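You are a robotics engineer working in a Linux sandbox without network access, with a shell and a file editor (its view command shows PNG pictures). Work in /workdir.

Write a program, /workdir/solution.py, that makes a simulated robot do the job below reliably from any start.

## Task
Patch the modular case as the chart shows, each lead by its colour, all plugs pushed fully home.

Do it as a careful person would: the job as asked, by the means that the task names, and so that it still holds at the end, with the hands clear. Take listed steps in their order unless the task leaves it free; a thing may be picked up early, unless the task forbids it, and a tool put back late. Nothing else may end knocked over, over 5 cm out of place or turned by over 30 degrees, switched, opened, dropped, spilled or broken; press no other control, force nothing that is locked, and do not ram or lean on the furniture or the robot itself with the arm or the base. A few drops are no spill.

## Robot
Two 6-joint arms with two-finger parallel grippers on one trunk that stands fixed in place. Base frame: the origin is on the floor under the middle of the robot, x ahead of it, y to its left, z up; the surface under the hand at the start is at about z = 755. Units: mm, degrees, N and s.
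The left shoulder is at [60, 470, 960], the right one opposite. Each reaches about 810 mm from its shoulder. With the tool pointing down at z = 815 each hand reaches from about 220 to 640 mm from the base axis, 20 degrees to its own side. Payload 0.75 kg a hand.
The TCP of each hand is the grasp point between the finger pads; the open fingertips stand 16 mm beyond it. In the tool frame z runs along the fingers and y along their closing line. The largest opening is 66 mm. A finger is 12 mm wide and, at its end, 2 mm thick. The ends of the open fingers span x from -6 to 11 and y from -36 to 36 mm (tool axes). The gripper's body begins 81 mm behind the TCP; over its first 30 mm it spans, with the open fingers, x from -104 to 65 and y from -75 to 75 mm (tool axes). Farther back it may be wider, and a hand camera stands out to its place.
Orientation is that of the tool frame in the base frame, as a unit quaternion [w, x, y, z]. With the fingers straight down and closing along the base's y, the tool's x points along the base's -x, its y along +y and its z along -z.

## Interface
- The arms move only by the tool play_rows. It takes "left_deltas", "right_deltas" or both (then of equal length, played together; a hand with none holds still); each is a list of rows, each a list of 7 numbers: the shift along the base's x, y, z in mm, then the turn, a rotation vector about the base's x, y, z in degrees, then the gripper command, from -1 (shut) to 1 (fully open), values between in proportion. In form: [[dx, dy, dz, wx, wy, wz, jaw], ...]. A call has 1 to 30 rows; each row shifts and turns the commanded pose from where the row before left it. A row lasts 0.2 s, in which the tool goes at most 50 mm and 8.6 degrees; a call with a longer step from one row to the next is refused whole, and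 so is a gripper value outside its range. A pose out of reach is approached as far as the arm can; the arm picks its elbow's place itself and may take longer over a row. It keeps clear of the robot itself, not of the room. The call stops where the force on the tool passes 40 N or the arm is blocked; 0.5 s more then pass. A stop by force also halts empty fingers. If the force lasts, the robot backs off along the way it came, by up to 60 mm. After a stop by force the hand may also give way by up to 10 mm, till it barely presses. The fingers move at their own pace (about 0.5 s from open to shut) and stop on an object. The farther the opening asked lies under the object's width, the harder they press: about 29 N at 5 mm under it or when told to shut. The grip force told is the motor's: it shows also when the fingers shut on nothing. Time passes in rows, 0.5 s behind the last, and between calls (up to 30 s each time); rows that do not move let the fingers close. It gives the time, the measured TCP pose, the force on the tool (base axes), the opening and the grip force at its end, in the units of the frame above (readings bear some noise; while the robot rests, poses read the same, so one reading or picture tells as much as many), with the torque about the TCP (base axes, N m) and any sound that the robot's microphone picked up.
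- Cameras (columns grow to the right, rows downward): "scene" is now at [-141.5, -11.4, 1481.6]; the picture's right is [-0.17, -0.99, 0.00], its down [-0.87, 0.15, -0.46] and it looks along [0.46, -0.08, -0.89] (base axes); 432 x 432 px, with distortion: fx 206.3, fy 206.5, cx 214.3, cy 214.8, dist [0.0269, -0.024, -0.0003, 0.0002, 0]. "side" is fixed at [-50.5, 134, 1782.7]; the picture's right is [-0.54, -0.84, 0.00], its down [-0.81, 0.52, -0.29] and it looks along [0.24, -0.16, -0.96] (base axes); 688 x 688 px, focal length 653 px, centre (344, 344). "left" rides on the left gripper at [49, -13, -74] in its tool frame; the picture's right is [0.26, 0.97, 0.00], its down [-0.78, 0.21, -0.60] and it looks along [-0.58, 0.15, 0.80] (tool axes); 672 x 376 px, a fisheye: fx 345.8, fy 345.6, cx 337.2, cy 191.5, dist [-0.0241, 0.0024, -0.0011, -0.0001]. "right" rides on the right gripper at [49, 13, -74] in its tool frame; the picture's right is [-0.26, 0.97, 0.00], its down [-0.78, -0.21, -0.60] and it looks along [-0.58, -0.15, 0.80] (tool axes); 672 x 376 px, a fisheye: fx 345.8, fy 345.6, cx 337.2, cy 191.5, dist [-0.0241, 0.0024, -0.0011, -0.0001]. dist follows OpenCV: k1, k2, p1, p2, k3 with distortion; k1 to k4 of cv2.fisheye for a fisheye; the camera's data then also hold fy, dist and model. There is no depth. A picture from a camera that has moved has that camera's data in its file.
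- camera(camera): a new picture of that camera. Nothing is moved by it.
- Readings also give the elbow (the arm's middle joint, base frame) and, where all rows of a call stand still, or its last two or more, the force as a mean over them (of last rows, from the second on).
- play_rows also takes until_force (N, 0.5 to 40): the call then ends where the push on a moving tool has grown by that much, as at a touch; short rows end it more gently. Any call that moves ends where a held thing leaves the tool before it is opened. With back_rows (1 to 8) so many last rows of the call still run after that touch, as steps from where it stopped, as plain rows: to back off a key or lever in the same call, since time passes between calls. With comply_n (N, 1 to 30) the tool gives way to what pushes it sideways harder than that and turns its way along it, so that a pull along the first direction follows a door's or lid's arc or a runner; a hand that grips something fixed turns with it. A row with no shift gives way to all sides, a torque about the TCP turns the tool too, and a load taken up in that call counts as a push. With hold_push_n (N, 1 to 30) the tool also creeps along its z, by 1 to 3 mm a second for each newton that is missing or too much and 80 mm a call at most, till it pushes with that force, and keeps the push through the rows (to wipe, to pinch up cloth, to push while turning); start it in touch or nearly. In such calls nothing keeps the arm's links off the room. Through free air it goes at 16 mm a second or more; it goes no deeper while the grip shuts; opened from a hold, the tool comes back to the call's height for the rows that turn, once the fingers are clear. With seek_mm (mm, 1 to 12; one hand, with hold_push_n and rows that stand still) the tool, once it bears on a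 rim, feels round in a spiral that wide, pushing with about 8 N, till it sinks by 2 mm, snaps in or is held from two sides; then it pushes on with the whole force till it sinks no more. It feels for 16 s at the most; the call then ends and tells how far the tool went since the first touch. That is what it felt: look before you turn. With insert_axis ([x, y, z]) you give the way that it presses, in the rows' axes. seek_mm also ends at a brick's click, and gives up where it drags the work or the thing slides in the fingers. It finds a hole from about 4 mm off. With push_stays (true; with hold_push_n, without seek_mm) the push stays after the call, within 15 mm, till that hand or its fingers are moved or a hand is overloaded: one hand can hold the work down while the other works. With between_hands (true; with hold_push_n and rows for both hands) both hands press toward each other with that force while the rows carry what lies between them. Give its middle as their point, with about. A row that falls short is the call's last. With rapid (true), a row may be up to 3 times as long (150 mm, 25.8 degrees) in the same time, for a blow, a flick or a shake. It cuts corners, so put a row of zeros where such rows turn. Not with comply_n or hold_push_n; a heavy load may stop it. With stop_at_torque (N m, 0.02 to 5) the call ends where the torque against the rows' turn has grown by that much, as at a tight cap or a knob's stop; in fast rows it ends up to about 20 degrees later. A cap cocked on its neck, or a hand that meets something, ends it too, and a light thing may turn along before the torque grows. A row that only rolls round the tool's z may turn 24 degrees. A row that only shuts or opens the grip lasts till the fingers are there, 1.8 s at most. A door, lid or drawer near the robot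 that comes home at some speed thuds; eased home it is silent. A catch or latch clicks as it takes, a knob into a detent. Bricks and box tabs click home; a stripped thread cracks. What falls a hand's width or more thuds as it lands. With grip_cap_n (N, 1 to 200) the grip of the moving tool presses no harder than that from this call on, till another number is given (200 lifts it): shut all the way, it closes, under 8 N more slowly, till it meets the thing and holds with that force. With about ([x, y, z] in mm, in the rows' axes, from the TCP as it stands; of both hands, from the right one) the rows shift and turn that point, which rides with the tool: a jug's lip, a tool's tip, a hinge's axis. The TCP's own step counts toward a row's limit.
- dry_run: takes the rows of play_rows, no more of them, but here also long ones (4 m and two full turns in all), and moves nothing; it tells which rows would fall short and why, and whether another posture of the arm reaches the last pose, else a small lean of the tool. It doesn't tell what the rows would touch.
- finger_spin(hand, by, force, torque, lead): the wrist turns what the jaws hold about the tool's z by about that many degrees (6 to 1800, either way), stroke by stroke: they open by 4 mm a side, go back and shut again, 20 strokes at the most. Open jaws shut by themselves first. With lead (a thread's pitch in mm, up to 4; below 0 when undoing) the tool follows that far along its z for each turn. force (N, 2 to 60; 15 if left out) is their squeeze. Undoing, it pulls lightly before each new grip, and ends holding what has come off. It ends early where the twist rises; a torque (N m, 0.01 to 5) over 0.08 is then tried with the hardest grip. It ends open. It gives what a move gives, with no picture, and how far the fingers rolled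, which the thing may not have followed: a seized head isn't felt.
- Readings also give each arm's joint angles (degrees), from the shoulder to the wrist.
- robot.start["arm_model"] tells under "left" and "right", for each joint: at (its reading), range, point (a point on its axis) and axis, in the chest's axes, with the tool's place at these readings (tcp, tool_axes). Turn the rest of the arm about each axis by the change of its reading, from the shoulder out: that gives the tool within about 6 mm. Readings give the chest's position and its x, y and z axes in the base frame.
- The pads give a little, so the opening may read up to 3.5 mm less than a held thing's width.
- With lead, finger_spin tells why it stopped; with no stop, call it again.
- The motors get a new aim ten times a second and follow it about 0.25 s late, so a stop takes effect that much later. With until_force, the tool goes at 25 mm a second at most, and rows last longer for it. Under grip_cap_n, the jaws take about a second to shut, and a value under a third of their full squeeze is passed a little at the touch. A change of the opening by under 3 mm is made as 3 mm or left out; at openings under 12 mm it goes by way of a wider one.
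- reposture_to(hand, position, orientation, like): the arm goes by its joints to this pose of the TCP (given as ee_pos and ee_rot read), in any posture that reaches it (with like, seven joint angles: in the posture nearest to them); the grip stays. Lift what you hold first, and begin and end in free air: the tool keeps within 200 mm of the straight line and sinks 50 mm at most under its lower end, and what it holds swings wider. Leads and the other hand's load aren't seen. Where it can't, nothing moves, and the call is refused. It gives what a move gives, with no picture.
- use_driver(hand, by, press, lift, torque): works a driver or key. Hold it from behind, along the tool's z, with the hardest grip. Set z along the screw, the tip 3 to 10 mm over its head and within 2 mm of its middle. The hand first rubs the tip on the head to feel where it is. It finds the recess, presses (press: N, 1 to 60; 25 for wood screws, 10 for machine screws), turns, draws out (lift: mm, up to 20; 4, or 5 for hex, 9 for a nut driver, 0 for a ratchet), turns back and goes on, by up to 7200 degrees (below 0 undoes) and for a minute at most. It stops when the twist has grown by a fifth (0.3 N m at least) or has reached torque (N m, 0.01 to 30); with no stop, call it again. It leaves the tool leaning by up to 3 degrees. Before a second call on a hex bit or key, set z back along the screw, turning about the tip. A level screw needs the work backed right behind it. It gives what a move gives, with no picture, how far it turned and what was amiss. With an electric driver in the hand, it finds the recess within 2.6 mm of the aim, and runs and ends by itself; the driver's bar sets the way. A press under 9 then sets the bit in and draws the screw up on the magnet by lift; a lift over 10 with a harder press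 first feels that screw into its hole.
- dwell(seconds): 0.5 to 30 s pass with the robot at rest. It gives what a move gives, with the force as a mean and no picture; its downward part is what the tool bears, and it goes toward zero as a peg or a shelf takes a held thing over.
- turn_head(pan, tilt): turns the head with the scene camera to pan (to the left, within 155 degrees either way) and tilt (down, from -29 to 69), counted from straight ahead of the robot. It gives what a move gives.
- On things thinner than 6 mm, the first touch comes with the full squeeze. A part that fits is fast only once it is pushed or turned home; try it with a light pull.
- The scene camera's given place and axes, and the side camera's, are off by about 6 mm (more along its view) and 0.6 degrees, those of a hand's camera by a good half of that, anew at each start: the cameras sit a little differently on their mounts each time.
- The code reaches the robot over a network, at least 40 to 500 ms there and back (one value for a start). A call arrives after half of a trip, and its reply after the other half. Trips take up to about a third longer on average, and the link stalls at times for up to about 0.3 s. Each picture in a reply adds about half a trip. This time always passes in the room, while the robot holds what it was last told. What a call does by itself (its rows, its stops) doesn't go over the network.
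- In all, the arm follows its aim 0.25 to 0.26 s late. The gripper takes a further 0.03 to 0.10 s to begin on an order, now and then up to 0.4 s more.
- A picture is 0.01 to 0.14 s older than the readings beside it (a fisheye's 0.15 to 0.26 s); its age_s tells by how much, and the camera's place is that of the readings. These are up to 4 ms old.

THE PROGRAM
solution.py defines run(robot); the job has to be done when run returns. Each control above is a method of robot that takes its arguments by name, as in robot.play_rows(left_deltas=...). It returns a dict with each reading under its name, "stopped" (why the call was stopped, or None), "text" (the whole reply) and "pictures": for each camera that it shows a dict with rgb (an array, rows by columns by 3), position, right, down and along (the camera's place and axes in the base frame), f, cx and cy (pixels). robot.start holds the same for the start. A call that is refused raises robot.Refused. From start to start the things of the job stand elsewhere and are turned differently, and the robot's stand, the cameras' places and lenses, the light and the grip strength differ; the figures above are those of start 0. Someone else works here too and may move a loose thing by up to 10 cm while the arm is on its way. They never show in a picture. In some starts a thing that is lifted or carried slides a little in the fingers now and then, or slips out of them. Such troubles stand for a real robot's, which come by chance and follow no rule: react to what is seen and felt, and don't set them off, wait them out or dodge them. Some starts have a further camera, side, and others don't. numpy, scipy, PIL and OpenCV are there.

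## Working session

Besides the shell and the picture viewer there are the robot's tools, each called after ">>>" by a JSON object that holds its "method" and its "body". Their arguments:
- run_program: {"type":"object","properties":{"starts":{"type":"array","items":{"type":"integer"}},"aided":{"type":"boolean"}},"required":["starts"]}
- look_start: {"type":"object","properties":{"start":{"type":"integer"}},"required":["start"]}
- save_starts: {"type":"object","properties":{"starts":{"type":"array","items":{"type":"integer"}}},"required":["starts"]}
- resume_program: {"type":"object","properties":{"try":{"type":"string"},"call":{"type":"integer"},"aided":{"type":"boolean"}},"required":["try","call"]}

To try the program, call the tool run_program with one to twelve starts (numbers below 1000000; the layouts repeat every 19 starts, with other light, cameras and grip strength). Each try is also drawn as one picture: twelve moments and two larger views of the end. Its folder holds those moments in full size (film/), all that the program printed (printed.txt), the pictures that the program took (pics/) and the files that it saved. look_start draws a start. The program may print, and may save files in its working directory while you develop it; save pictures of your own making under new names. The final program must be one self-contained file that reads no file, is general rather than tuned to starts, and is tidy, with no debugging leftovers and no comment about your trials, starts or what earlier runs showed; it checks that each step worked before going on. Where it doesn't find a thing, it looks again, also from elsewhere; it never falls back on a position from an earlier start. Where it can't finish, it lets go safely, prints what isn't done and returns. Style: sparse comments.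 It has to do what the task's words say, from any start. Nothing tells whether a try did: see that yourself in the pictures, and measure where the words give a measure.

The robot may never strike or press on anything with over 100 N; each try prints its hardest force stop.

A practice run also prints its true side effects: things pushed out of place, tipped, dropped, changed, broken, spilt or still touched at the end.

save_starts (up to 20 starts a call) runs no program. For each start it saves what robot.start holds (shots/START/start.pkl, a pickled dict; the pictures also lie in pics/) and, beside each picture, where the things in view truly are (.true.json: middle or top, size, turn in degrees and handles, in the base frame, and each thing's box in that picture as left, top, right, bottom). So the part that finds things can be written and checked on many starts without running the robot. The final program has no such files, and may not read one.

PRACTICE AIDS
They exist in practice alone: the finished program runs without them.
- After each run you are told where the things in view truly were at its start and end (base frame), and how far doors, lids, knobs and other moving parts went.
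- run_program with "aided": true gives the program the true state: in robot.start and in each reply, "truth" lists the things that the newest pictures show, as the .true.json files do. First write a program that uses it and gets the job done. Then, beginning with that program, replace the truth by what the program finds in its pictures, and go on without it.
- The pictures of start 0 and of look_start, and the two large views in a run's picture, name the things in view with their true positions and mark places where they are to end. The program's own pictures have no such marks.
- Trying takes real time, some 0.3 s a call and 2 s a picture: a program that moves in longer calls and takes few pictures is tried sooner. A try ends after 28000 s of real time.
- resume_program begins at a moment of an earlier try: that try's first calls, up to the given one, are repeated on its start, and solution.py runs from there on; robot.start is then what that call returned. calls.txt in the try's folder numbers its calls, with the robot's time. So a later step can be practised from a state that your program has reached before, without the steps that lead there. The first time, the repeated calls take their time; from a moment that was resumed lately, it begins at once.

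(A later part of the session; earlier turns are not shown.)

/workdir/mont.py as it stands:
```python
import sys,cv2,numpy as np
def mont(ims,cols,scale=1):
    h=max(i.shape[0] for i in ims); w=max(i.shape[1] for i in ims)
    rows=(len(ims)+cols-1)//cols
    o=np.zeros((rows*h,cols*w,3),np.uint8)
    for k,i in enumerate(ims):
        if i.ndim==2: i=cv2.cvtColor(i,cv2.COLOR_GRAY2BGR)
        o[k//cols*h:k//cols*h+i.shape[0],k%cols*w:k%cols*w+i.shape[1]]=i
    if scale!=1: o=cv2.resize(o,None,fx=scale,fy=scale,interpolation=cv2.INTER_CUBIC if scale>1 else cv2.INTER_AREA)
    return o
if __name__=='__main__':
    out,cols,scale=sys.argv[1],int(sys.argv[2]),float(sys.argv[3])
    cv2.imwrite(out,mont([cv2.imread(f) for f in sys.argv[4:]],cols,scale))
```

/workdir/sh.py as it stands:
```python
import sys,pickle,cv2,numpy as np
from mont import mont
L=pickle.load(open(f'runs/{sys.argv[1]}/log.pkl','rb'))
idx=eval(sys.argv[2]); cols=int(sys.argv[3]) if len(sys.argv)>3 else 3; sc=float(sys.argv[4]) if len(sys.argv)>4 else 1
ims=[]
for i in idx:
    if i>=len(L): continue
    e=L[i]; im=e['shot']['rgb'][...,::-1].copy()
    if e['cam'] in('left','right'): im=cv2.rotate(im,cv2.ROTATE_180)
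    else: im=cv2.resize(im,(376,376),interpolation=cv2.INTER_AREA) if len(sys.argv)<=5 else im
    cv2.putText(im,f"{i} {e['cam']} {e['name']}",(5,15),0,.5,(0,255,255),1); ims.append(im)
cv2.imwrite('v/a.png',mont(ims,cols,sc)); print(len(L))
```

```bash
cd /workdir; cut -c1-200 runs/007_start0/printed.txt; python3 sh.py 007_start0 "[2,3,4,5,6,7,8,10,12]"
```

```text
t=36.9 right at [ 318.3 -195.   873.5] miss=[-1.1 -3.  -6.1 -0.8  0.1  0.5] F=[-3.  -9.1  3.4] w=12.7 g=29.0 q=[ 64.9   7.  140.7 -99.3  36.6 132.2]
t=36.9 left at [301.3 -39.4 923.9] miss=[ 1.3  0.6 -6.1  0.3  1.2  0.1] F=[-9.3 12.4 -0.9] w=66.0 g=0.1 q=[ 58.3  26.6  85.7  28.3  41.3 -48.3]
[ 326. -197.  851.] [-0.  -0.1 -1. ] 3
t=37.9 right at [ 318.9 -190.2  867. ] miss=[-0.7 -0.8 -1.3 -0.2  0.4 -0. ] F=[1.9 2.5 5.9] w=12.7 g=29.0 q=[  65.1    9.3  141.6 -107.4   38.1  142.9]
[ 327. -192.  844.] [-0.  0. -1.] 1
t=38.9 right at [ 319.7 -186.1  869.5] miss=[-0.2  2.1  0.5  0.3 -0.1  0.2] F=[ 0.  -1.2 -8.8] w=12.7 g=29.5 q=[  65.3    9.3  140.9 -106.9   37.9  142.3]
[ 328. -187.  847.] [ 0.  0. -1.] 1
t=39.8 right at [ 319.8 -189.8  868.4] miss=[ 0.2 -0.7 -0.1  0.   0.1 -0.1] F=[ 2.2  9.8 -7.6] w=12.7 g=29.1 q=[  64.9    9.1  141.6 -107.7   37.8  143. ]
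18.228917837142944
t=40.7 right at [ 320.1 -191.5  867.2] miss=[ 0.2 -1.7  1.2 -0.  -0.2  0.1] F=[1.  1.9 4.6] w=12.7 g=29.1 q=[  64.7    9.2  142.  -108.7   38.   144. ]
t=41.4 right at [ 320.1 -189.4  864.1] miss=[ 0.2  0.4  0.6 -0.2 -0.2  0. ] F=[-4.3 -7.7  5. ] w=12.7 g=28.9 q=[  65.    10.2  141.5 -108.7   38.3  144.3]
(array([ 328., -190.,  842.]), array([-0.,  0., -1.]), 1)
t=42.3 right at [ 320.6 -189.7  862.3] miss=[ 0.8  0.1  1.4  0.1 -0.2  0.1] F=[1.1 3.4 5.7] w=12.7 g=28.4 q=[  64.7   10.5  141.7 -110.    38.3  145.8]
t=43.1 right at [ 319.9 -189.4  861.2] miss=[ 0.1  0.4  2.8 -0.  -0.8  0.1] F=[3.1 1.4 6.7] w=12.7 g=28.4 q=[  65.2   11.   141.8 -110.5   39.3  146.5]
(array([ 328., -190.,  839.]), array([ 0.,  0., -1.]), 1)
t=44.0 right at [ 319.7 -189.5  857.4] miss=[-0.2  0.3  1.5 -0.2  0.   0.3] F=[1.1 2.1 4. ] w=12.7 g=29.2 q=[  64.8   11.4  141.8 -110.9   38.4  146.7]
t=44.8 right at [ 319.5 -189.2  854.5] miss=[-0.3  0.6  1.1 -0.  -0.2  0.4] F=[0.8 2.3 7.4] w=12.7 g=29.2 q=[  64.9   12.1  141.9 -112.1   38.9  148.3]
(array([ 328., -191.,  832.]), array([ 0.,  0., -1.]), 2)
t=45.8 right at [ 320.8 -188.5  852.1] miss=[ 1.   1.3  1.2 -0.  -0.2  0.1] F=[-6.6 -7.8  7.7] w=12.7 g=29.1 q=[  64.9   12.9  141.6 -112.4   39.2  148.8]
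t=46.6 right at [ 320.9 -188.6  850.7] miss=[ 1.1  1.2  2.2  0.3 -0.4 -0.1] F=[-0.1  3.6  4.5] w=12.7 g=28.7 q=[  65.    13.3  141.6 -112.9   39.6  149.9]
(array([ 329., -190.,  828.]), array([ 0.,  0., -1.]), 0)
t=47.4 right at [ 321.  -188.6  848.5] miss=[ 1.2  1.2  2.5  0.3 -0.3  0. ] F=[1.4 3.8 7.2] w=12.7 g=29.1 q=[  64.8   13.7  141.7 -113.8   39.6  150.7]
t=48.2 right at [ 321.  -188.4  846.9] miss=[ 1.1  1.4  3.5  0.3 -0.3  0.1] F=[1.8 0.1 7.8] w=12.7 g=29.0 q=[  64.8   14.1  141.7 -114.2   39.7  151.2]
(array([ 329., -190.,  824.]), array([ 0.,  0., -1.]), 0)
t=49.1 right at [ 320.6 -188.5  845.6] miss=[ 0.7  1.3  4.7  0.4 -0.5  0.2] F=[ 0.3  2.3 10.3] w=12.7 g=29.1 q=[  64.9   14.4  141.9 -114.9   40.1  152.1]
t=49.9 right at [ 320.7 -188.4  844.4] miss=[ 0.8  1.4  6.   0.4 -0.8  0. ] F=[ 0.8  0.9 12.7] w=12.7 g=28.7 q=[  65.1   14.9  141.9 -115.2   40.7  152.7]
(array([ 329., -190.,  822.]), array([ 0.,  0., -1.]), 0)
t=50.7 right at [ 320.8 -188.4  841.6] miss=[ 1.   1.4  5.7  0.4 -0.7  0.4] F=[-1.3  1.9 11.7] w=12.7 g=28.7 q=[  64.8   15.4  142.  -116.6   40.7  153.8]
t=51.5 right at [ 321.1 -187.9  836.3] miss=[ 1.3  1.9  2.9  0.3 -0.3  0.1] F=[ -6.7 -10.2  12.9] w=12.7 g=28.5 q=[  64.8   16.5  141.6 -116.6   40.6  154.3]
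(array([ 329., -190.,  814.]), array([ 0.,  0., -1.]), 1)
   >> ['heard: snap']
t=52.4 right at [ 320.9 -187.8  836.1] miss=[ 1.1  2.   5.2  0.3 -0.6  0.1] F=[ 1.3  2.5 11.9] w=12.7 g=28.9 q=[  65.    16.7  141.7 -116.9   41.1  154.8]
t=53.1 right at [ 321.  -188.   834.6] miss=[ 1.2  1.8  6.2  0.6 -0.8  0.5] F=[-3.9 -0.3 15.8] w=12.7 g=29.0 q=[  64.8   17.1  142.  -118.5   41.5  156.2]
(array([ 329., -190.,  812.]), array([ 0.,  0., -1.]), 0)
64.54437732696533
13
```

```bash
cd /workdir && ls && cat src/a_base.py && cat src/b_panel.py
```

```text
an2.py
ba0.pkl
ba0.py
dev2.py
devlib.py
e1.py
e2.py
e3.py
e4.py
e5.py
e6.py
geo.py
mk.sh
mont.py
pics
runs
sh.py
shots
solution.py
src
start0
t1.py
tl.py
v
import itertools

import cv2
import numpy as np
from scipy.spatial.transform import Rotation

SIDES = ("left", "right")
UP = np.array([0.0, 0.0, 1.0])


def unit(v):
    v = np.asarray(v, float)
    return v / np.maximum(np.linalg.norm(v, axis=-1, keepdims=True), 1e-12)


def norm(v):
    return float(np.linalg.norm(v))


def turn(degrees):
    return Rotation.from_rotvec(np.radians(degrees)).as_matrix()


def turn_of(R):
    return np.degrees(Rotation.from_matrix(R).as_rotvec())


def angle(a, b):
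    return float(np.degrees(np.arccos(np.clip(unit(a) @ unit(b), -1, 1))))


def pose(R, p):
    T = np.eye(4)
    u, _, v = np.linalg.svd(R)
    T[:3, :3], T[:3, 3] = u @ v, p
    return T


def inv(T):
    return pose(T[:3, :3].T, -T[:3, :3].T @ T[:3, 3])


def apply(T, points):
    return np.asarray(points, float) @ T[:3, :3].T + T[:3, 3]


def nudged(T, step):
    """T shifted by step[:3] and turned about its own origin by step[3:]."""
    return pose(turn(step[3:]) @ T[:3, :3], T[:3, 3] + step[:3])


def gap(T, origin):
    return np.r_[T[:3, 3] - origin[:3, 3], turn_of(T[:3, :3] @ origin[:3, :3].T)]


def solve(residual, x, steps, rounds=8):
    """Gauss-Newton; residual(x) gives (values, robust scale of each, 0 for none)."""
    x = np.array(x, float)
    for _ in range(rounds):
        r, scale = residual(x)
        J = np.stack([(residual(x + d)[0] - r) / d.sum() for d in np.diag(steps)], 1)
        w = 1 / (1 + (r * scale) ** 2)
        move = np.linalg.solve((J.T * w) @ J + 1e-9 * np.eye(len(x)), (J.T * w) @ r)
        x -= move
        if np.all(np.abs(move) < steps):
            break
    return x


class View:
    """A picture with its lens and its pose T (x right, y down, z ahead)."""

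    def __init__(self, shot):
        self.rgb = np.ascontiguousarray(shot["rgb"][..., :3])
        self.T = pose(np.array([shot["right"], shot["down"], shot["along"]]).T, shot["position"])
        self.f = np.array([shot["f"], shot.get("fy", shot["f"])])
        self.c = np.array([shot["cx"], shot["cy"]])
        self.fisheye = shot.get("model") == "fisheye"
        k = list(shot.get("dist", [0] * 5))
        self.k = k[:4] if self.fisheye else [k[0], k[1], k[4], 0]

    @property
    def eye(self):
        return self.T[:3, 3]

    def _stretch(self, t):
        t2, k = t * t, self.k
        return 1 + t2 * (k[0] + t2 * (k[1] + t2 * (k[2] + t2 * k[3])))

    def project(self, points, T=None):
        T = self.T if T is None else T
        X = (points - T[:3, 3]) @ T[:3, :3]
        r = np.maximum(np.hypot(X[..., 0], X[..., 1]), 1e-9)
        t = np.minimum(np.arctan2(r, X[..., 2]), 1.5 if self.fisheye else 1.05)
        t = t if self.fisheye else np.tan(t)
        return X[..., :2] * (t * self._stretch(t) / r)[..., None] * self.f + self.c

    def rays(self, pixels):
        m = (np.asarray(pixels, float) - self.c) / self.f
        t = d = np.maximum(np.linalg.norm(m, axis=-1, keepdims=True), 1e-9)
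        for _ in range(6):
            t = d / self._stretch(t)
        t = t if self.fisheye else np.arctan(t)
        return np.concatenate([m * np.sin(t) / d, np.cos(t)], -1) @ self.T[:3, :3].T

    def inside(self, pixels, margin=2):
        size = np.array(self.rgb.shape[1::-1])
        return np.all((pixels >= margin) & (pixels <= size - 1 - margin), -1)

    def sample(self, pixels, image=None):
        image = self.rgb if image is None else image
        uv = np.asarray(pixels, np.float32)
        flat = uv.reshape(-1, uv.shape[-2], 2)
        out = cv2.remap(image, flat, None, cv2.INTER_LINEAR, borderMode=cv2.BORDER_REPLICATE)
        return out.reshape(uv.shape[:-1] + image.shape[2:])


class Sheet:
    """A raster on the plane z = 0 of a frame: rows run along -x, columns along -y."""

    def __init__(self, T, x_range, y_range, step):
        self.T, self.step = T, step
        self.corner = np.array([x_range[1], y_range[1]], float)
        self.shape = (int((x_range[1] - x_range[0]) / step) + 1, int((y_range[1] - y_range[0]) / step) + 1)

    def world(self, cells):
        xy = self.corner - np.asarray(cells, float) * self.step
        return apply(self.T, np.concatenate([xy, np.zeros_like(xy[..., :1])], -1))

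    def cell(self, xy):
        return (self.corner - np.asarray(xy, float)[..., :2]) / self.step

    def render(self, view, image=None):
        """The view laid onto the sheet, and where the view covers it."""
        rows, cols = (np.arange(n // 4 + 2) * 4 + 1.5 - 4 for n in np.add(self.shape, 4))
        uv = view.project(self.world(np.stack(np.meshgrid(rows, cols, indexing="ij"), -1)))
        uv = cv2.resize(uv.astype(np.float32), None, fx=4, fy=4)[4:4 + self.shape[0], 4:4 + self.shape[1]]
        return view.sample(uv, image), view.inside(uv)


def peaks(score, floor, apart, most):
    """Sub-pixel local maxima of a score map as (row, column, value), best first."""
    top = (score >= cv2.dilate(score, np.ones((apart, apart), np.uint8))) & (score > floor)
    top[[0, -1]] = top[:, [0, -1]] = False
    r, c = np.nonzero(top)
    order = np.argsort(-score[r, c])[:most]
    r, c = r[order], c[order]
    s = score[r, c]
    dr = (score[r + 1, c] - score[r - 1, c]) / (2 * (2 * s - score[r + 1, c] - score[r - 1, c]) + 1e-9)
    dc = (score[r, c + 1] - score[r, c - 1]) / (2 * (2 * s - score[r, c + 1] - score[r, c - 1]) + 1e-9)
    return np.stack([r + dr, c + dc, s], 1)


def fit_view(view, points, pixels, slack=(15.0, 4.0), noise=0.5):
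    """The view's pose that best shows the points at the pixels, and the misses."""
    prior = np.repeat(slack, 3)
    scale = np.r_[np.full(2 * len(points), 0.4), np.zeros(6)]
    x = np.zeros(6)
    for sigma in (8 * noise, noise):
        def residual(x):
            miss = view.project(points, nudged(view.T, x)) - pixels
            return np.r_[miss.ravel() / sigma, x / prior], scale
        x = solve(residual, x, np.full(6, 0.01))
    T = nudged(view.T, x)
    return T, np.linalg.norm(view.project(points, T) - pixels, axis=1)


# The case's frame: origin mid-panel between the jack rows, x to the back, y to the left.
JACKS = {(row, col): np.array([42.0 * row - 21, 140 - 40.0 * col, 0]) for row in (0, 1) for col in range(8)}
PANEL_X, PANEL_Y, CASE_HEIGHT = (-45.0, 77.0), 175.0, 50.0


def ring_template(step):
    n = int(round(10 / step))
    r = np.hypot(*np.mgrid[-n:n + 1, -n:n + 1]) * step
    shade = np.interp(r, [3.0, 3.9, 4.8, 7.3, 8.3], [0.05, 0.5, 0.2, 0.2, 1.0])
    return cv2.GaussianBlur(shade.astype(np.float32), (0, 0), 0.5 / step)


def grey(rgb):
    return cv2.cvtColor(rgb, cv2.COLOR_RGB2GRAY).astype(np.float32)


def find_rings(view, sheet, floor):
    rgb, seen = sheet.render(view)
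    ring = ring_template(sheet.step)
    half = len(ring) // 2
    score = cv2.matchTemplate(grey(rgb), ring, cv2.TM_CCOEFF_NORMED)
    score *= cv2.erode(seen.astype(np.uint8), np.ones_like(ring, np.uint8))[half:-half, half:-half]
    found = peaks(score, floor, half, 60)
    return sheet.world(found[:, :2] + half), found[:, 2]


def find_jack_grid(view, height):
    """The frame of the case as this view shows it, or None; both end columns must show."""
    sheet = Sheet(pose(np.eye(3), [0, 0, height]), (150, 700), (-550, 550), 1.0)
    rings = find_rings(view, sheet, 0.6)[0][:, :2]
    model = np.array(list(JACKS.values()))[:, :2]
    best = (0, None)
    for a, b in itertools.permutations(rings, 2):
        across = a - b
        if not 33 < norm(across) < 48 or across[1] < 25:
            continue
        M = np.array([[across[1], -across[0]], across]) / 40
        for start in model:
            guess = (model - start) @ M + a
            for reach, limit in ((60, 7), (130, 6), (400, 5), (400, 3.5)):
                d = np.linalg.norm(guess[:, None] - rings, axis=2)
                hit = (d.min(1) < limit) & (np.linalg.norm(model - start, axis=1) < reach)
                if hit.sum() < 4 or np.ptp(model[hit, 0]) == 0:
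                    break
                terms = np.c_[np.ones(16), model, model[:, 1:] * model][:, :3 if hit.sum() < 8 else 5]
                guess = terms @ np.linalg.lstsq(terms[hit], rings[d.argmin(1)[hit]], rcond=None)[0]
            else:
                if hit.sum() > best[0] and np.ptp(model[hit, 1]) == 280:
                    best = (hit.sum(), guess)
            if best[0] == 16:
                break
        if best[0] >= 14:
            break
    if best[0] < 11:
        return None
    left = unit(model[:, 1] @ best[1])
    return pose(turn(UP * np.degrees(np.arctan2(-left[0], left[1]))), [*best[1].mean(0), height])


class Panel:
    """The case's front panel, used as a target from which cameras take their true pose."""

    def __init__(self, T):
        self.T = T
        self.sheet = Sheet(T, (-85, 115), (-210, 210), 0.5)
        self.patches = []

    def jack(self, key):
        return apply(self.T, JACKS[key])

    def settle_on_rings(self, view):
        jacks = apply(self.T, np.array(list(JACKS.values())))
        for limit in (14, 4, 2):
            rings = find_rings(view, self.sheet, 0.55)[0]
            if len(rings) < 8:
                return False
            d = np.linalg.norm(jacks[:, None] - rings, axis=2)
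            hit = d.min(1) < limit
            if hit.sum() < 8:
                return False
            view.T, miss = fit_view(view, jacks[hit], view.project(rings[d.argmin(1)[hit]]))
        return np.median(miss) < 0.8

    def learn(self, views):
        """Keeps, of each jack, label and title, the crispest look that two views agree on."""
        images = [(grey(rgb), seen) for rgb, seen in (self.sheet.render(v) for v in views)]
        spots = [(p[:2], (10, 10)) for p in JACKS.values()]
        spots += [(p[:2] - [15.5, dy], (6.5, 11)) for p in JACKS.values() for dy in (-8.5, 8.5)]
        spots += [(np.array([70.0, JACKS[0, col][1]]), (7, 16)) for col in range(8)]
        self.patches = []
        for xy, size in spots:
            (r, c), (dr, dc) = np.round(self.sheet.cell(xy)).astype(int), np.divide(size, 0.5).astype(int)
            box = np.s_[r - dr:r + dr + 1, c - dc:c + dc + 1]
            cuts = [im[box] for im, seen in images if seen[box].all() and np.median(im[box]) > 60]
            pairs = [(cv2.matchTemplate(a, b, cv2.TM_CCOEFF_NORMED)[0, 0], a, b)
                     for a, b in itertools.combinations(cuts, 2)]
            pairs = [(s * min(a.std(), b.std()) ** 0.3, (a + b) / 2) for s, a, b in pairs if s > 0.75]
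            if pairs:
                self.patches.append(((r, c), max(pairs, key=lambda e: e[0])[1]))
        return len(self.patches)

    def _matches(self, view, reach, most):
        rgb, seen = self.sheet.render(view)
        image, found = grey(rgb) * seen, []
        n = int(reach / self.sheet.step)
        for index, ((r, c), patch) in enumerate(self.patches):
            dr, dc = np.array(patch.shape) // 2
            r0, c0 = max(r - dr - n, 0), max(c - dc - n, 0)
            score = cv2.matchTemplate(image[r0:r + dr + n + 1, c0:c + dc + n + 1], patch, cv2.TM_CCOEFF_NORMED)
            found += [(index, r, c, r0 + dr + pr, c0 + dc + pc, s) for pr, pc, s in peaks(score, 0.62, 9, most)]
        return np.array(found).reshape(-1, 6)

    def _refit(self, view, found):
        view.T, miss = fit_view(view, self.sheet.world(found[:, 1:3]), view.project(self.sheet.world(found[:, 3:5])))
        return miss

    def locate(self, view, reach=28):
        """Corrects the view's pose by the panel; gives the number of patches that agree (0: not found)."""
        prior = view.T
        found = self._matches(view, reach, 3)
        if len(found) >= 6:
            shift = found[:, 3:5] - found[:, 1:3]
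            apart = np.linalg.norm(found[:, None, 1:3] - found[:, 1:3], axis=2)
            differ = np.linalg.norm(shift[:, None] - shift, axis=2) / (4 + 0.08 * apart)
            votes = np.maximum(1 - differ ** 2, 0) * (found[:, 5] - 0.5)
            found = found[differ[votes.sum(1).argmax()] < 1]
            for reach in (5, 2):
                if len(found) < 6:
                    break
                self._refit(view, found)
                found = self._matches(view, reach, 1)
            else:
                if len(found) >= 6:
                    agree = self._refit(view, found) < 1.5
                    if agree.sum() >= 7 and np.ptp(found[agree, 1]) > 25 and np.ptp(found[agree, 2]) > 100:
                        return int(agree.sum())
        view.T = prior
        return 0
```

```bash
cd /workdir && cat src/c_arm.py && cat dev2.py && cat mk.sh tl.py sh.py && cat e6.py && ls runs runs/*
```

```text
JOINTS = [0, 1, 3, 4, 5, 6]
DOWN = np.diag([-1.0, 1.0, -1.0])
FULL_OPENING = 66.0


def facing(azimuth, tilt=0.0):
    """Tool axes with the fingers leaning toward an azimuth and the camera trailing."""
    return turn([0, 0, azimuth]) @ turn([0, -tilt, 0]) @ DOWN


class Chain:
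    def __init__(self, start, side):
        model = start["arm_model"][side]
        chest = pose(np.array(start["chest axes"]).T, start["chest position"])
        self.rest = np.array(model["at"])[JOINTS]
        self.limits = np.array(model["range"])[JOINTS]
        self.points = apply(chest, np.array(model["point"])[JOINTS])
        self.axes = unit(np.array(model["axis"])[JOINTS] @ chest[:3, :3].T)
        self.tool = chest @ pose(np.array(model["tool_axes"]).T, model["tcp"])

    def forward(self, q, jacobian=False):
        R, t, points, axes = np.eye(3), np.zeros(3), [], []
        for r, point, axis in zip(turn(self.axes * (q - self.rest)[:, None]), self.points, self.axes):
            points.append(R @ point + t)
            axes.append(R @ axis)
            t = t + R @ (point - r @ point)
            R = R @ r
        T = np.eye(4)
        T[:3, :3], T[:3, 3] = R @ self.tool[:3, :3], R @ self.tool[:3, 3] + t
        if not jacobian:
            return T
        axes = np.array(axes)
        return T, np.vstack([np.radians(np.cross(axes, T[:3, 3] - points).T), axes.T])

    def inverse(self, T, q):
        q, weight = np.array(q, float), np.repeat([1.0, 3.0], 3)
        for _ in range(30):
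            now, J = self.forward(q, True)
            error, J = gap(T, now) * weight, J * weight[:, None]
            if np.abs(error).max() < 0.02:
                break
            step = np.linalg.solve(J.T @ J + 0.02 * np.eye(6), J.T @ error)
            q += step * min(1, 25 / np.abs(step).max())
        return q
import pickle,time
np.set_printoptions(precision=1,suppress=True,linewidth=200)
class Arm:
    def __init__(s,rig,side):
        s.rig,s.side=rig,side; s.chain=Chain(rig.robot.start,side); s.band=np.array([.25,1.0,.55,.35,.35,.3])
        s.read(rig.robot.start); s.aim=s.q.copy(); s.delta=np.zeros(6); s.mount=None
        s.opening=rig.robot.start[side+'_gripper_width'] if rig.robot.start[side+'_grasp_force']<3 else 0
    def read(s,L):
        w,x,y,z=L[s.side+'_ee_rot']
        s.Tr=pose(Rotation.from_quat([x,y,z,w]).as_matrix(),L[s.side+'_ee_pos'])
        s.q=s.chain.inverse(s.Tr,np.array(L[s.side+'_joint angles'])[JOINTS])
        s.F=np.array(L[s.side+'_ft_force']); s.width=L[s.side+'_gripper_width']; s.grip=L[s.side+'_grasp_force']
    @property
    def T(s): return s.chain.forward(s.q+s.delta)
    def plan(s,goal,n):
        T0=s.T; g=gap(goal,T0); q=s.q+s.delta; aims=[]; aim=s.aim.copy(); s.dir=np.zeros(6); at=s.q.copy()
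        for i in range(1,n+1):
            q=s.chain.inverse(nudged(T0,g*i/n),q); want=q-s.delta
            mv=np.abs(want-at)>.04
            s.dir=np.where(mv,np.sign(want-at),s.dir); at=np.where(mv,want,at)
            aim=np.where(mv,want+s.band*s.dir,aim); aims.append(aim)
        return aims
    def rows(s,aims):
        P=[s.chain.forward(a) for a in [s.aim]+aims]
        return [[*map(float,gap(b,a)),float(s.opening/33-1)] for a,b in zip(P,P[1:])]
class Rig:
    def __init__(s,robot):
        s.robot=robot; s.last=robot.start; s.arms={h:Arm(s,h) for h in SIDES}; s.log=[]; s.panel=None
    def go(s,goals,step=30,spin=6,hold=0,free=True,show=True,**kw):
        n=1
        for h,T in goals.items():
            g=gap(T,s.arms[h].T); n=max(n,int(np.ceil(norm(g[:3])/step)),int(np.ceil(norm(g[3:])/spin)))
        aims={h:s.arms[h].plan(T,n) for h,T in goals.items()}
        for h in aims: aims[h]+=[aims[h][-1]]*hold
        q0={h:s.arms[h].q.copy() for h in goals}
        s.play(aims,**kw)
        for h in goals:
            a=s.arms[h]
            if free: a.aim=np.where(np.abs(a.q-q0[h])>.4,a.q+a.band*a.dir,np.clip(a.aim,a.q-a.band,a.q+a.band))
            if show: print(f"t={s.last['time']} {h} at {a.T[:3,3]} miss={gap(a.T,goals[h])} F={a.F} w={a.width} g={a.grip} q={a.q}")
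    def play(s,aims,**kw):
        rows={h:s.arms[h].rows(aims[h]) for h in aims}
        n=len(next(iter(rows.values())))
        for k in range(0,n,30):
            s.last=s.robot.play_rows(**{h+'_deltas':r[k:k+30] for h,r in rows.items()},**kw)
            extra=[l for l in s.last['text'].split('\n') if not l.startswith(('time','left_','right_','chest','head','left joints','right joints'))]
            if extra: print('   >>',extra)
            if s.last['stopped']: break
        for a in s.arms.values(): a.read(s.last)
        for h in aims: s.arms[h].aim=s.arms[h].q.copy() if s.last['stopped'] else aims[h][-1]
    def jaw(s,h,opening,**kw):
        a=s.arms[h]; a.opening=opening; s.play({h:[a.aim]*3},**kw); print('jaw',h,a.width,a.grip)
    def look(s,c,name='',loc=True):
        L=s.robot.camera(camera=c); p=L['pictures'][c]; v=View(p); n=0
        if c in SIDES:
            a=s.arms[c]; a.mount=inv(a.Tr)@v.T; v.T=a.T@a.mount
            if s.panel and s.panel.patches and loc:
                n=s.panel.locate(v)
                if n>=12: a.delta=a.chain.inverse(v.T@inv(a.mount),a.q+a.delta)-a.q
                print('look',c,name,n,a.delta,a.T[:3,3])
        s.truth=L.get('truth')
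        s.log.append(dict(name=name,cam=c,shot=p,T=v.T,n=n,truth=s.truth,last={k:w for k,w in s.last.items() if k not in('pictures','truth')},arms={h:dict(T=a.T,q=a.q,aim=a.aim,delta=a.delta,mount=a.mount) for h,a in s.arms.items()}))
        return v
    def dump(s): pickle.dump(s.log,open('log.pkl','wb'))
    def survey(s,off):
        s.panel=Panel(pose(np.eye(3),[307+off[0],-50+off[1],805])); vs=[]
        s.go({'left':pose(facing(0),[300+off[0],250+off[1],1000]),'right':pose(facing(20,-5),[290+off[0],-60+off[1],970])})
        for y in(-60,-130,-10):
            s.go({'right':pose(facing(20,-5),[290+off[0],y+off[1],950])})
            v=s.look('right')
            if s.panel.settle_on_rings(v): vs.append(v)
        print('learn',len(vs),s.panel.learn(vs))
    def tr(s,name):
        for t in s.truth or []:
            if t['name'].startswith(name): print('   T',{k:v for k,v in t.items() if k in('name','centre','tilt','foot_top_z','corners')})
#!/bin/bash
cat src/[a-y]_*.py "$@" > solution.py
import glob,pickle,json,time,sys,os
for f in sorted(glob.glob('/workdir/src/[a-y]_*.py')): exec(compile(open(f).read(),f,'exec'))
from mont import mont
np.set_printoptions(precision=2,suppress=True,linewidth=200)
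def loadv(path):
    p=json.load(open(path[:-4]+'.json')); p['rgb']=cv2.imread(path)[...,::-1].copy(); return View(p)
def save(path,rgb): cv2.imwrite(path,np.ascontiguousarray(rgb[...,::-1]) if rgb.ndim==3 else rgb)
def quatR(q): return Rotation.from_quat([q[1],q[2],q[3],q[0]]).as_matrix()
OFF={0:(0,0),1:(50,-50),2:(50,50),3:(50,0),4:(50,-100),5:(100,50),6:(100,50),7:(0,-150),8:(-50,-100),9:(0,0),10:(150,0),11:(150,0),12:(100,50),13:(50,-50),14:(-50,-50),15:(50,50),16:(0,-50),17:(50,-100),18:(0,0)}
import sys,pickle,cv2,numpy as np
from mont import mont
L=pickle.load(open(f'runs/{sys.argv[1]}/log.pkl','rb'))
idx=eval(sys.argv[2]); cols=int(sys.argv[3]) if len(sys.argv)>3 else 3; sc=float(sys.argv[4]) if len(sys.argv)>4 else 1
ims=[]
for i in idx:
    if i>=len(L): continue
    e=L[i]; im=e['shot']['rgb'][...,::-1].copy()
    if e['cam'] in('left','right'): im=cv2.rotate(im,cv2.ROTATE_180)
    else: im=cv2.resize(im,(376,376),interpolation=cv2.INTER_AREA) if len(sys.argv)<=5 else im
    cv2.putText(im,f"{i} {e['cam']} {e['name']}",(5,15),0,.5,(0,255,255),1); ims.append(im)
cv2.imwrite('v/a.png',mont(ims,cols,sc)); print(len(L))
def run(robot):
    r=Rig(robot)
    try: main(r)
    finally: r.dump()
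def plug(r,name,near):
    P=[t for t in r.truth if t['name']==name+' modular plug']; t=min(P,key=lambda t:norm(np.array(t['centre'])-near))
    L=[t for t in r.truth if t['name']==name+' modular lead'][0]
    c=np.array(t['centre']); rear=min(np.array(L['corners']),key=lambda k:norm(k-c-[0,0,33]))
    return c,unit(c-rear),t['tilt']
def main(r):
    t0=time.time()
    R=r.arms['right']; R.opening=0; R.delta=np.array([ 0.4,-0.1,-0.3,0.9,0.6,2.9]); J=np.array([328,-190,805.])
    r.go({'right':nudged(R.T,np.array([0,0,5,0,0,-30.])),'left':pose(facing(-90,35),[300,-40,930])})
    for k in range(3):
        r.look('right'); c,d,tilt=plug(r,'blue',J); print(c,d,tilt)
        w=np.degrees(np.cross(d,-UP))*(k<1); T=nudged(R.T,np.r_[0,0,0,w]); c2=R.T[:3,3]+turn(w)@(c-R.T[:3,3])
        T[:3,3]+=J+[0,0,41]-c2
        r.go({'right':T})
    r.look('left'); T=R.T.copy(); print(time.time()-t0)
    for k in range(16):
        T[2,3]-=2.5
        r.go({'right':T},free=False); 
        if k%2: r.look('right'); print(plug(r,'blue',J))
        if R.F[2]>25: break
    r.look('left');print(time.time()-t0)
runs:
002_start0
003_start0
004_start0
005_start0
006_start0
007_start0

runs/002_start0:
calls.txt
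film
film.png
log.pkl
pics
printed.txt
solution.py

runs/003_start0:
calls.txt
film
film.png
log.pkl
pics
printed.txt
rec.pkl
solution.py

runs/004_start0:
calls.txt
film
film.png
log.pkl
pics
printed.txt
solution.py

runs/005_start0:
calls.txt
film
film.png
log.pkl
pics
printed.txt
solution.py

runs/006_start0:
calls.txt
film
film.png
log.pkl
pics
printed.txt
solution.py

runs/007_start0:
calls.txt
film
film.png
log.pkl
pics
printed.txt
solution.py
```

View /workdir/start0/pics/000_side.png

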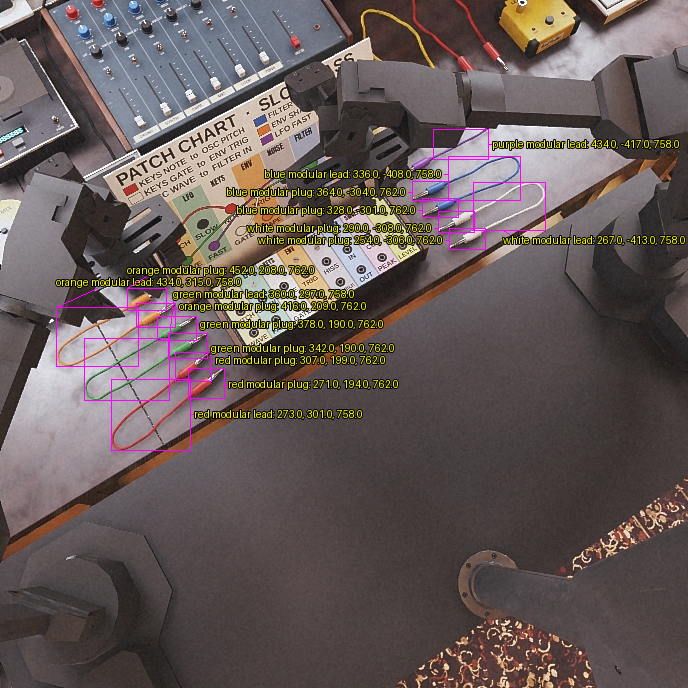

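```bash
cd /workdir && python3 sh.py 007_start0 "range(0,14,2)" 3 0.8; cat runs/007_start0/printed.txt | cut -c1-250 | tail -70; cat runs/007_start0/calls.txt | tail -5
```

```text
13
t=36.9 right at [ 318.3 -195.   873.5] miss=[-1.1 -3.  -6.1 -0.8  0.1  0.5] F=[-3.  -9.1  3.4] w=12.7 g=29.0 q=[ 64.9   7.  140.7 -99.3  36.6 132.2]
t=36.9 left at [301.3 -39.4 923.9] miss=[ 1.3  0.6 -6.1  0.3  1.2  0.1] F=[-9.3 12.4 -0.9] w=66.0 g=0.1 q=[ 58.3  26.6  85.7  28.3  41.3 -48.3]
[ 326. -197.  851.] [-0.  -0.1 -1. ] 3
t=37.9 right at [ 318.9 -190.2  867. ] miss=[-0.7 -0.8 -1.3 -0.2  0.4 -0. ] F=[1.9 2.5 5.9] w=12.7 g=29.0 q=[  65.1    9.3  141.6 -107.4   38.1  142.9]
[ 327. -192.  844.] [-0.  0. -1.] 1
t=38.9 right at [ 319.7 -186.1  869.5] miss=[-0.2  2.1  0.5  0.3 -0.1  0.2] F=[ 0.  -1.2 -8.8] w=12.7 g=29.5 q=[  65.3    9.3  140.9 -106.9   37.9  142.3]
[ 328. -187.  847.] [ 0.  0. -1.] 1
t=39.8 right at [ 319.8 -189.8  868.4] miss=[ 0.2 -0.7 -0.1  0.   0.1 -0.1] F=[ 2.2  9.8 -7.6] w=12.7 g=29.1 q=[  64.9    9.1  141.6 -107.7   37.8  143. ]
18.228917837142944
t=40.7 right at [ 320.1 -191.5  867.2] miss=[ 0.2 -1.7  1.2 -0.  -0.2  0.1] F=[1.  1.9 4.6] w=12.7 g=29.1 q=[  64.7    9.2  142.  -108.7   38.   144. ]
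t=41.4 right at [ 320.1 -189.4  864.1] miss=[ 0.2  0.4  0.6 -0.2 -0.2  0. ] F=[-4.3 -7.7  5. ] w=12.7 g=28.9 q=[  65.    10.2  141.5 -108.7   38.3  144.3]
(array([ 328., -190.,  842.]), array([-0.,  0., -1.]), 1)
t=42.3 right at [ 320.6 -189.7  862.3] miss=[ 0.8  0.1  1.4  0.1 -0.2  0.1] F=[1.1 3.4 5.7] w=12.7 g=28.4 q=[  64.7   10.5  141.7 -110.    38.3  145.8]
t=43.1 right at [ 319.9 -189.4  861.2] miss=[ 0.1  0.4  2.8 -0.  -0.8  0.1] F=[3.1 1.4 6.7] w=12.7 g=28.4 q=[  65.2   11.   141.8 -110.5   39.3  146.5]
(array([ 328., -190.,  839.]), array([ 0.,  0., -1.]), 1)
t=44.0 right at [ 319.7 -189.5  857.4] miss=[-0.2  0.3  1.5 -0.2  0.   0.3] F=[1.1 2.1 4. ] w=12.7 g=29.2 q=[  64.8   11.4  141.8 -110.9   38.4  146.7]
t=44.8 right at [ 319.5 -189.2  854.5] miss=[-0.3  0.6  1.1 -0.  -0.2  0.4] F=[0.8 2.3 7.4] w=12.7 g=29.2 q=[  64.9   12.1  141.9 -112.1   38.9  148.3]
(array([ 328., -191.,  832.]), array([ 0.,  0., -1.]), 2)
t=45.8 right at [ 320.8 -188.5  852.1] miss=[ 1.   1.3  1.2 -0.  -0.2  0.1] F=[-6.6 -7.8  7.7] w=12.7 g=29.1 q=[  64.9   12.9  141.6 -112.4   39.2  148.8]
t=46.6 right at [ 320.9 -188.6  850.7] miss=[ 1.1  1.2  2.2  0.3 -0.4 -0.1] F=[-0.1  3.6  4.5] w=12.7 g=28.7 q=[  65.    13.3  141.6 -112.9   39.6  149.9]
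(array([ 329., -190.,  828.]), array([ 0.,  0., -1.]), 0)
t=47.4 right at [ 321.  -188.6  848.5] miss=[ 1.2  1.2  2.5  0.3 -0.3  0. ] F=[1.4 3.8 7.2] w=12.7 g=29.1 q=[  64.8   13.7  141.7 -113.8   39.6  150.7]
t=48.2 right at [ 321.  -188.4  846.9] miss=[ 1.1  1.4  3.5  0.3 -0.3  0.1] F=[1.8 0.1 7.8] w=12.7 g=29.0 q=[  64.8   14.1  141.7 -114.2   39.7  151.2]
(array([ 329., -190.,  824.]), array([ 0.,  0., -1.]), 0)
t=49.1 right at [ 320.6 -188.5  845.6] miss=[ 0.7  1.3  4.7  0.4 -0.5  0.2] F=[ 0.3  2.3 10.3] w=12.7 g=29.1 q=[  64.9   14.4  141.9 -114.9   40.1  152.1]
t=49.9 right at [ 320.7 -188.4  844.4] miss=[ 0.8  1.4  6.   0.4 -0.8  0. ] F=[ 0.8  0.9 12.7] w=12.7 g=28.7 q=[  65.1   14.9  141.9 -115.2   40.7  152.7]
(array([ 329., -190.,  822.]), array([ 0.,  0., -1.]), 0)
t=50.7 right at [ 320.8 -188.4  841.6] miss=[ 1.   1.4  5.7  0.4 -0.7  0.4] F=[-1.3  1.9 11.7] w=12.7 g=28.7 q=[  64.8   15.4  142.  -116.6   40.7  153.8]
t=51.5 right at [ 321.1 -187.9  836.3] miss=[ 1.3  1.9  2.9  0.3 -0.3  0.1] F=[ -6.7 -10.2  12.9] w=12.7 g=28.5 q=[  64.8   16.5  141.6 -116.6   40.6  154.3]
(array([ 329., -190.,  814.]), array([ 0.,  0., -1.]), 1)
   >> ['heard: snap']
t=52.4 right at [ 320.9 -187.8  836.1] miss=[ 1.1  2.   5.2  0.3 -0.6  0.1] F=[ 1.3  2.5 11.9] w=12.7 g=28.9 q=[  65.    16.7  141.7 -116.9   41.1  154.8]
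t=53.1 right at [ 321.  -188.   834.6] miss=[ 1.2  1.8  6.2  0.6 -0.8  0.5] F=[-3.9 -0.3 15.8] w=12.7 g=29.0 q=[  64.8   17.1  142.  -118.5   41.5  156.2]
(array([ 329., -190.,  812.]), array([ 0.,  0., -1.]), 0)
64.54437732696533
63 51.6 s camera
64 52.4 s play_rows
65 53.1 s play_rows
66 53.2 s camera
67 53.3 s camera
```

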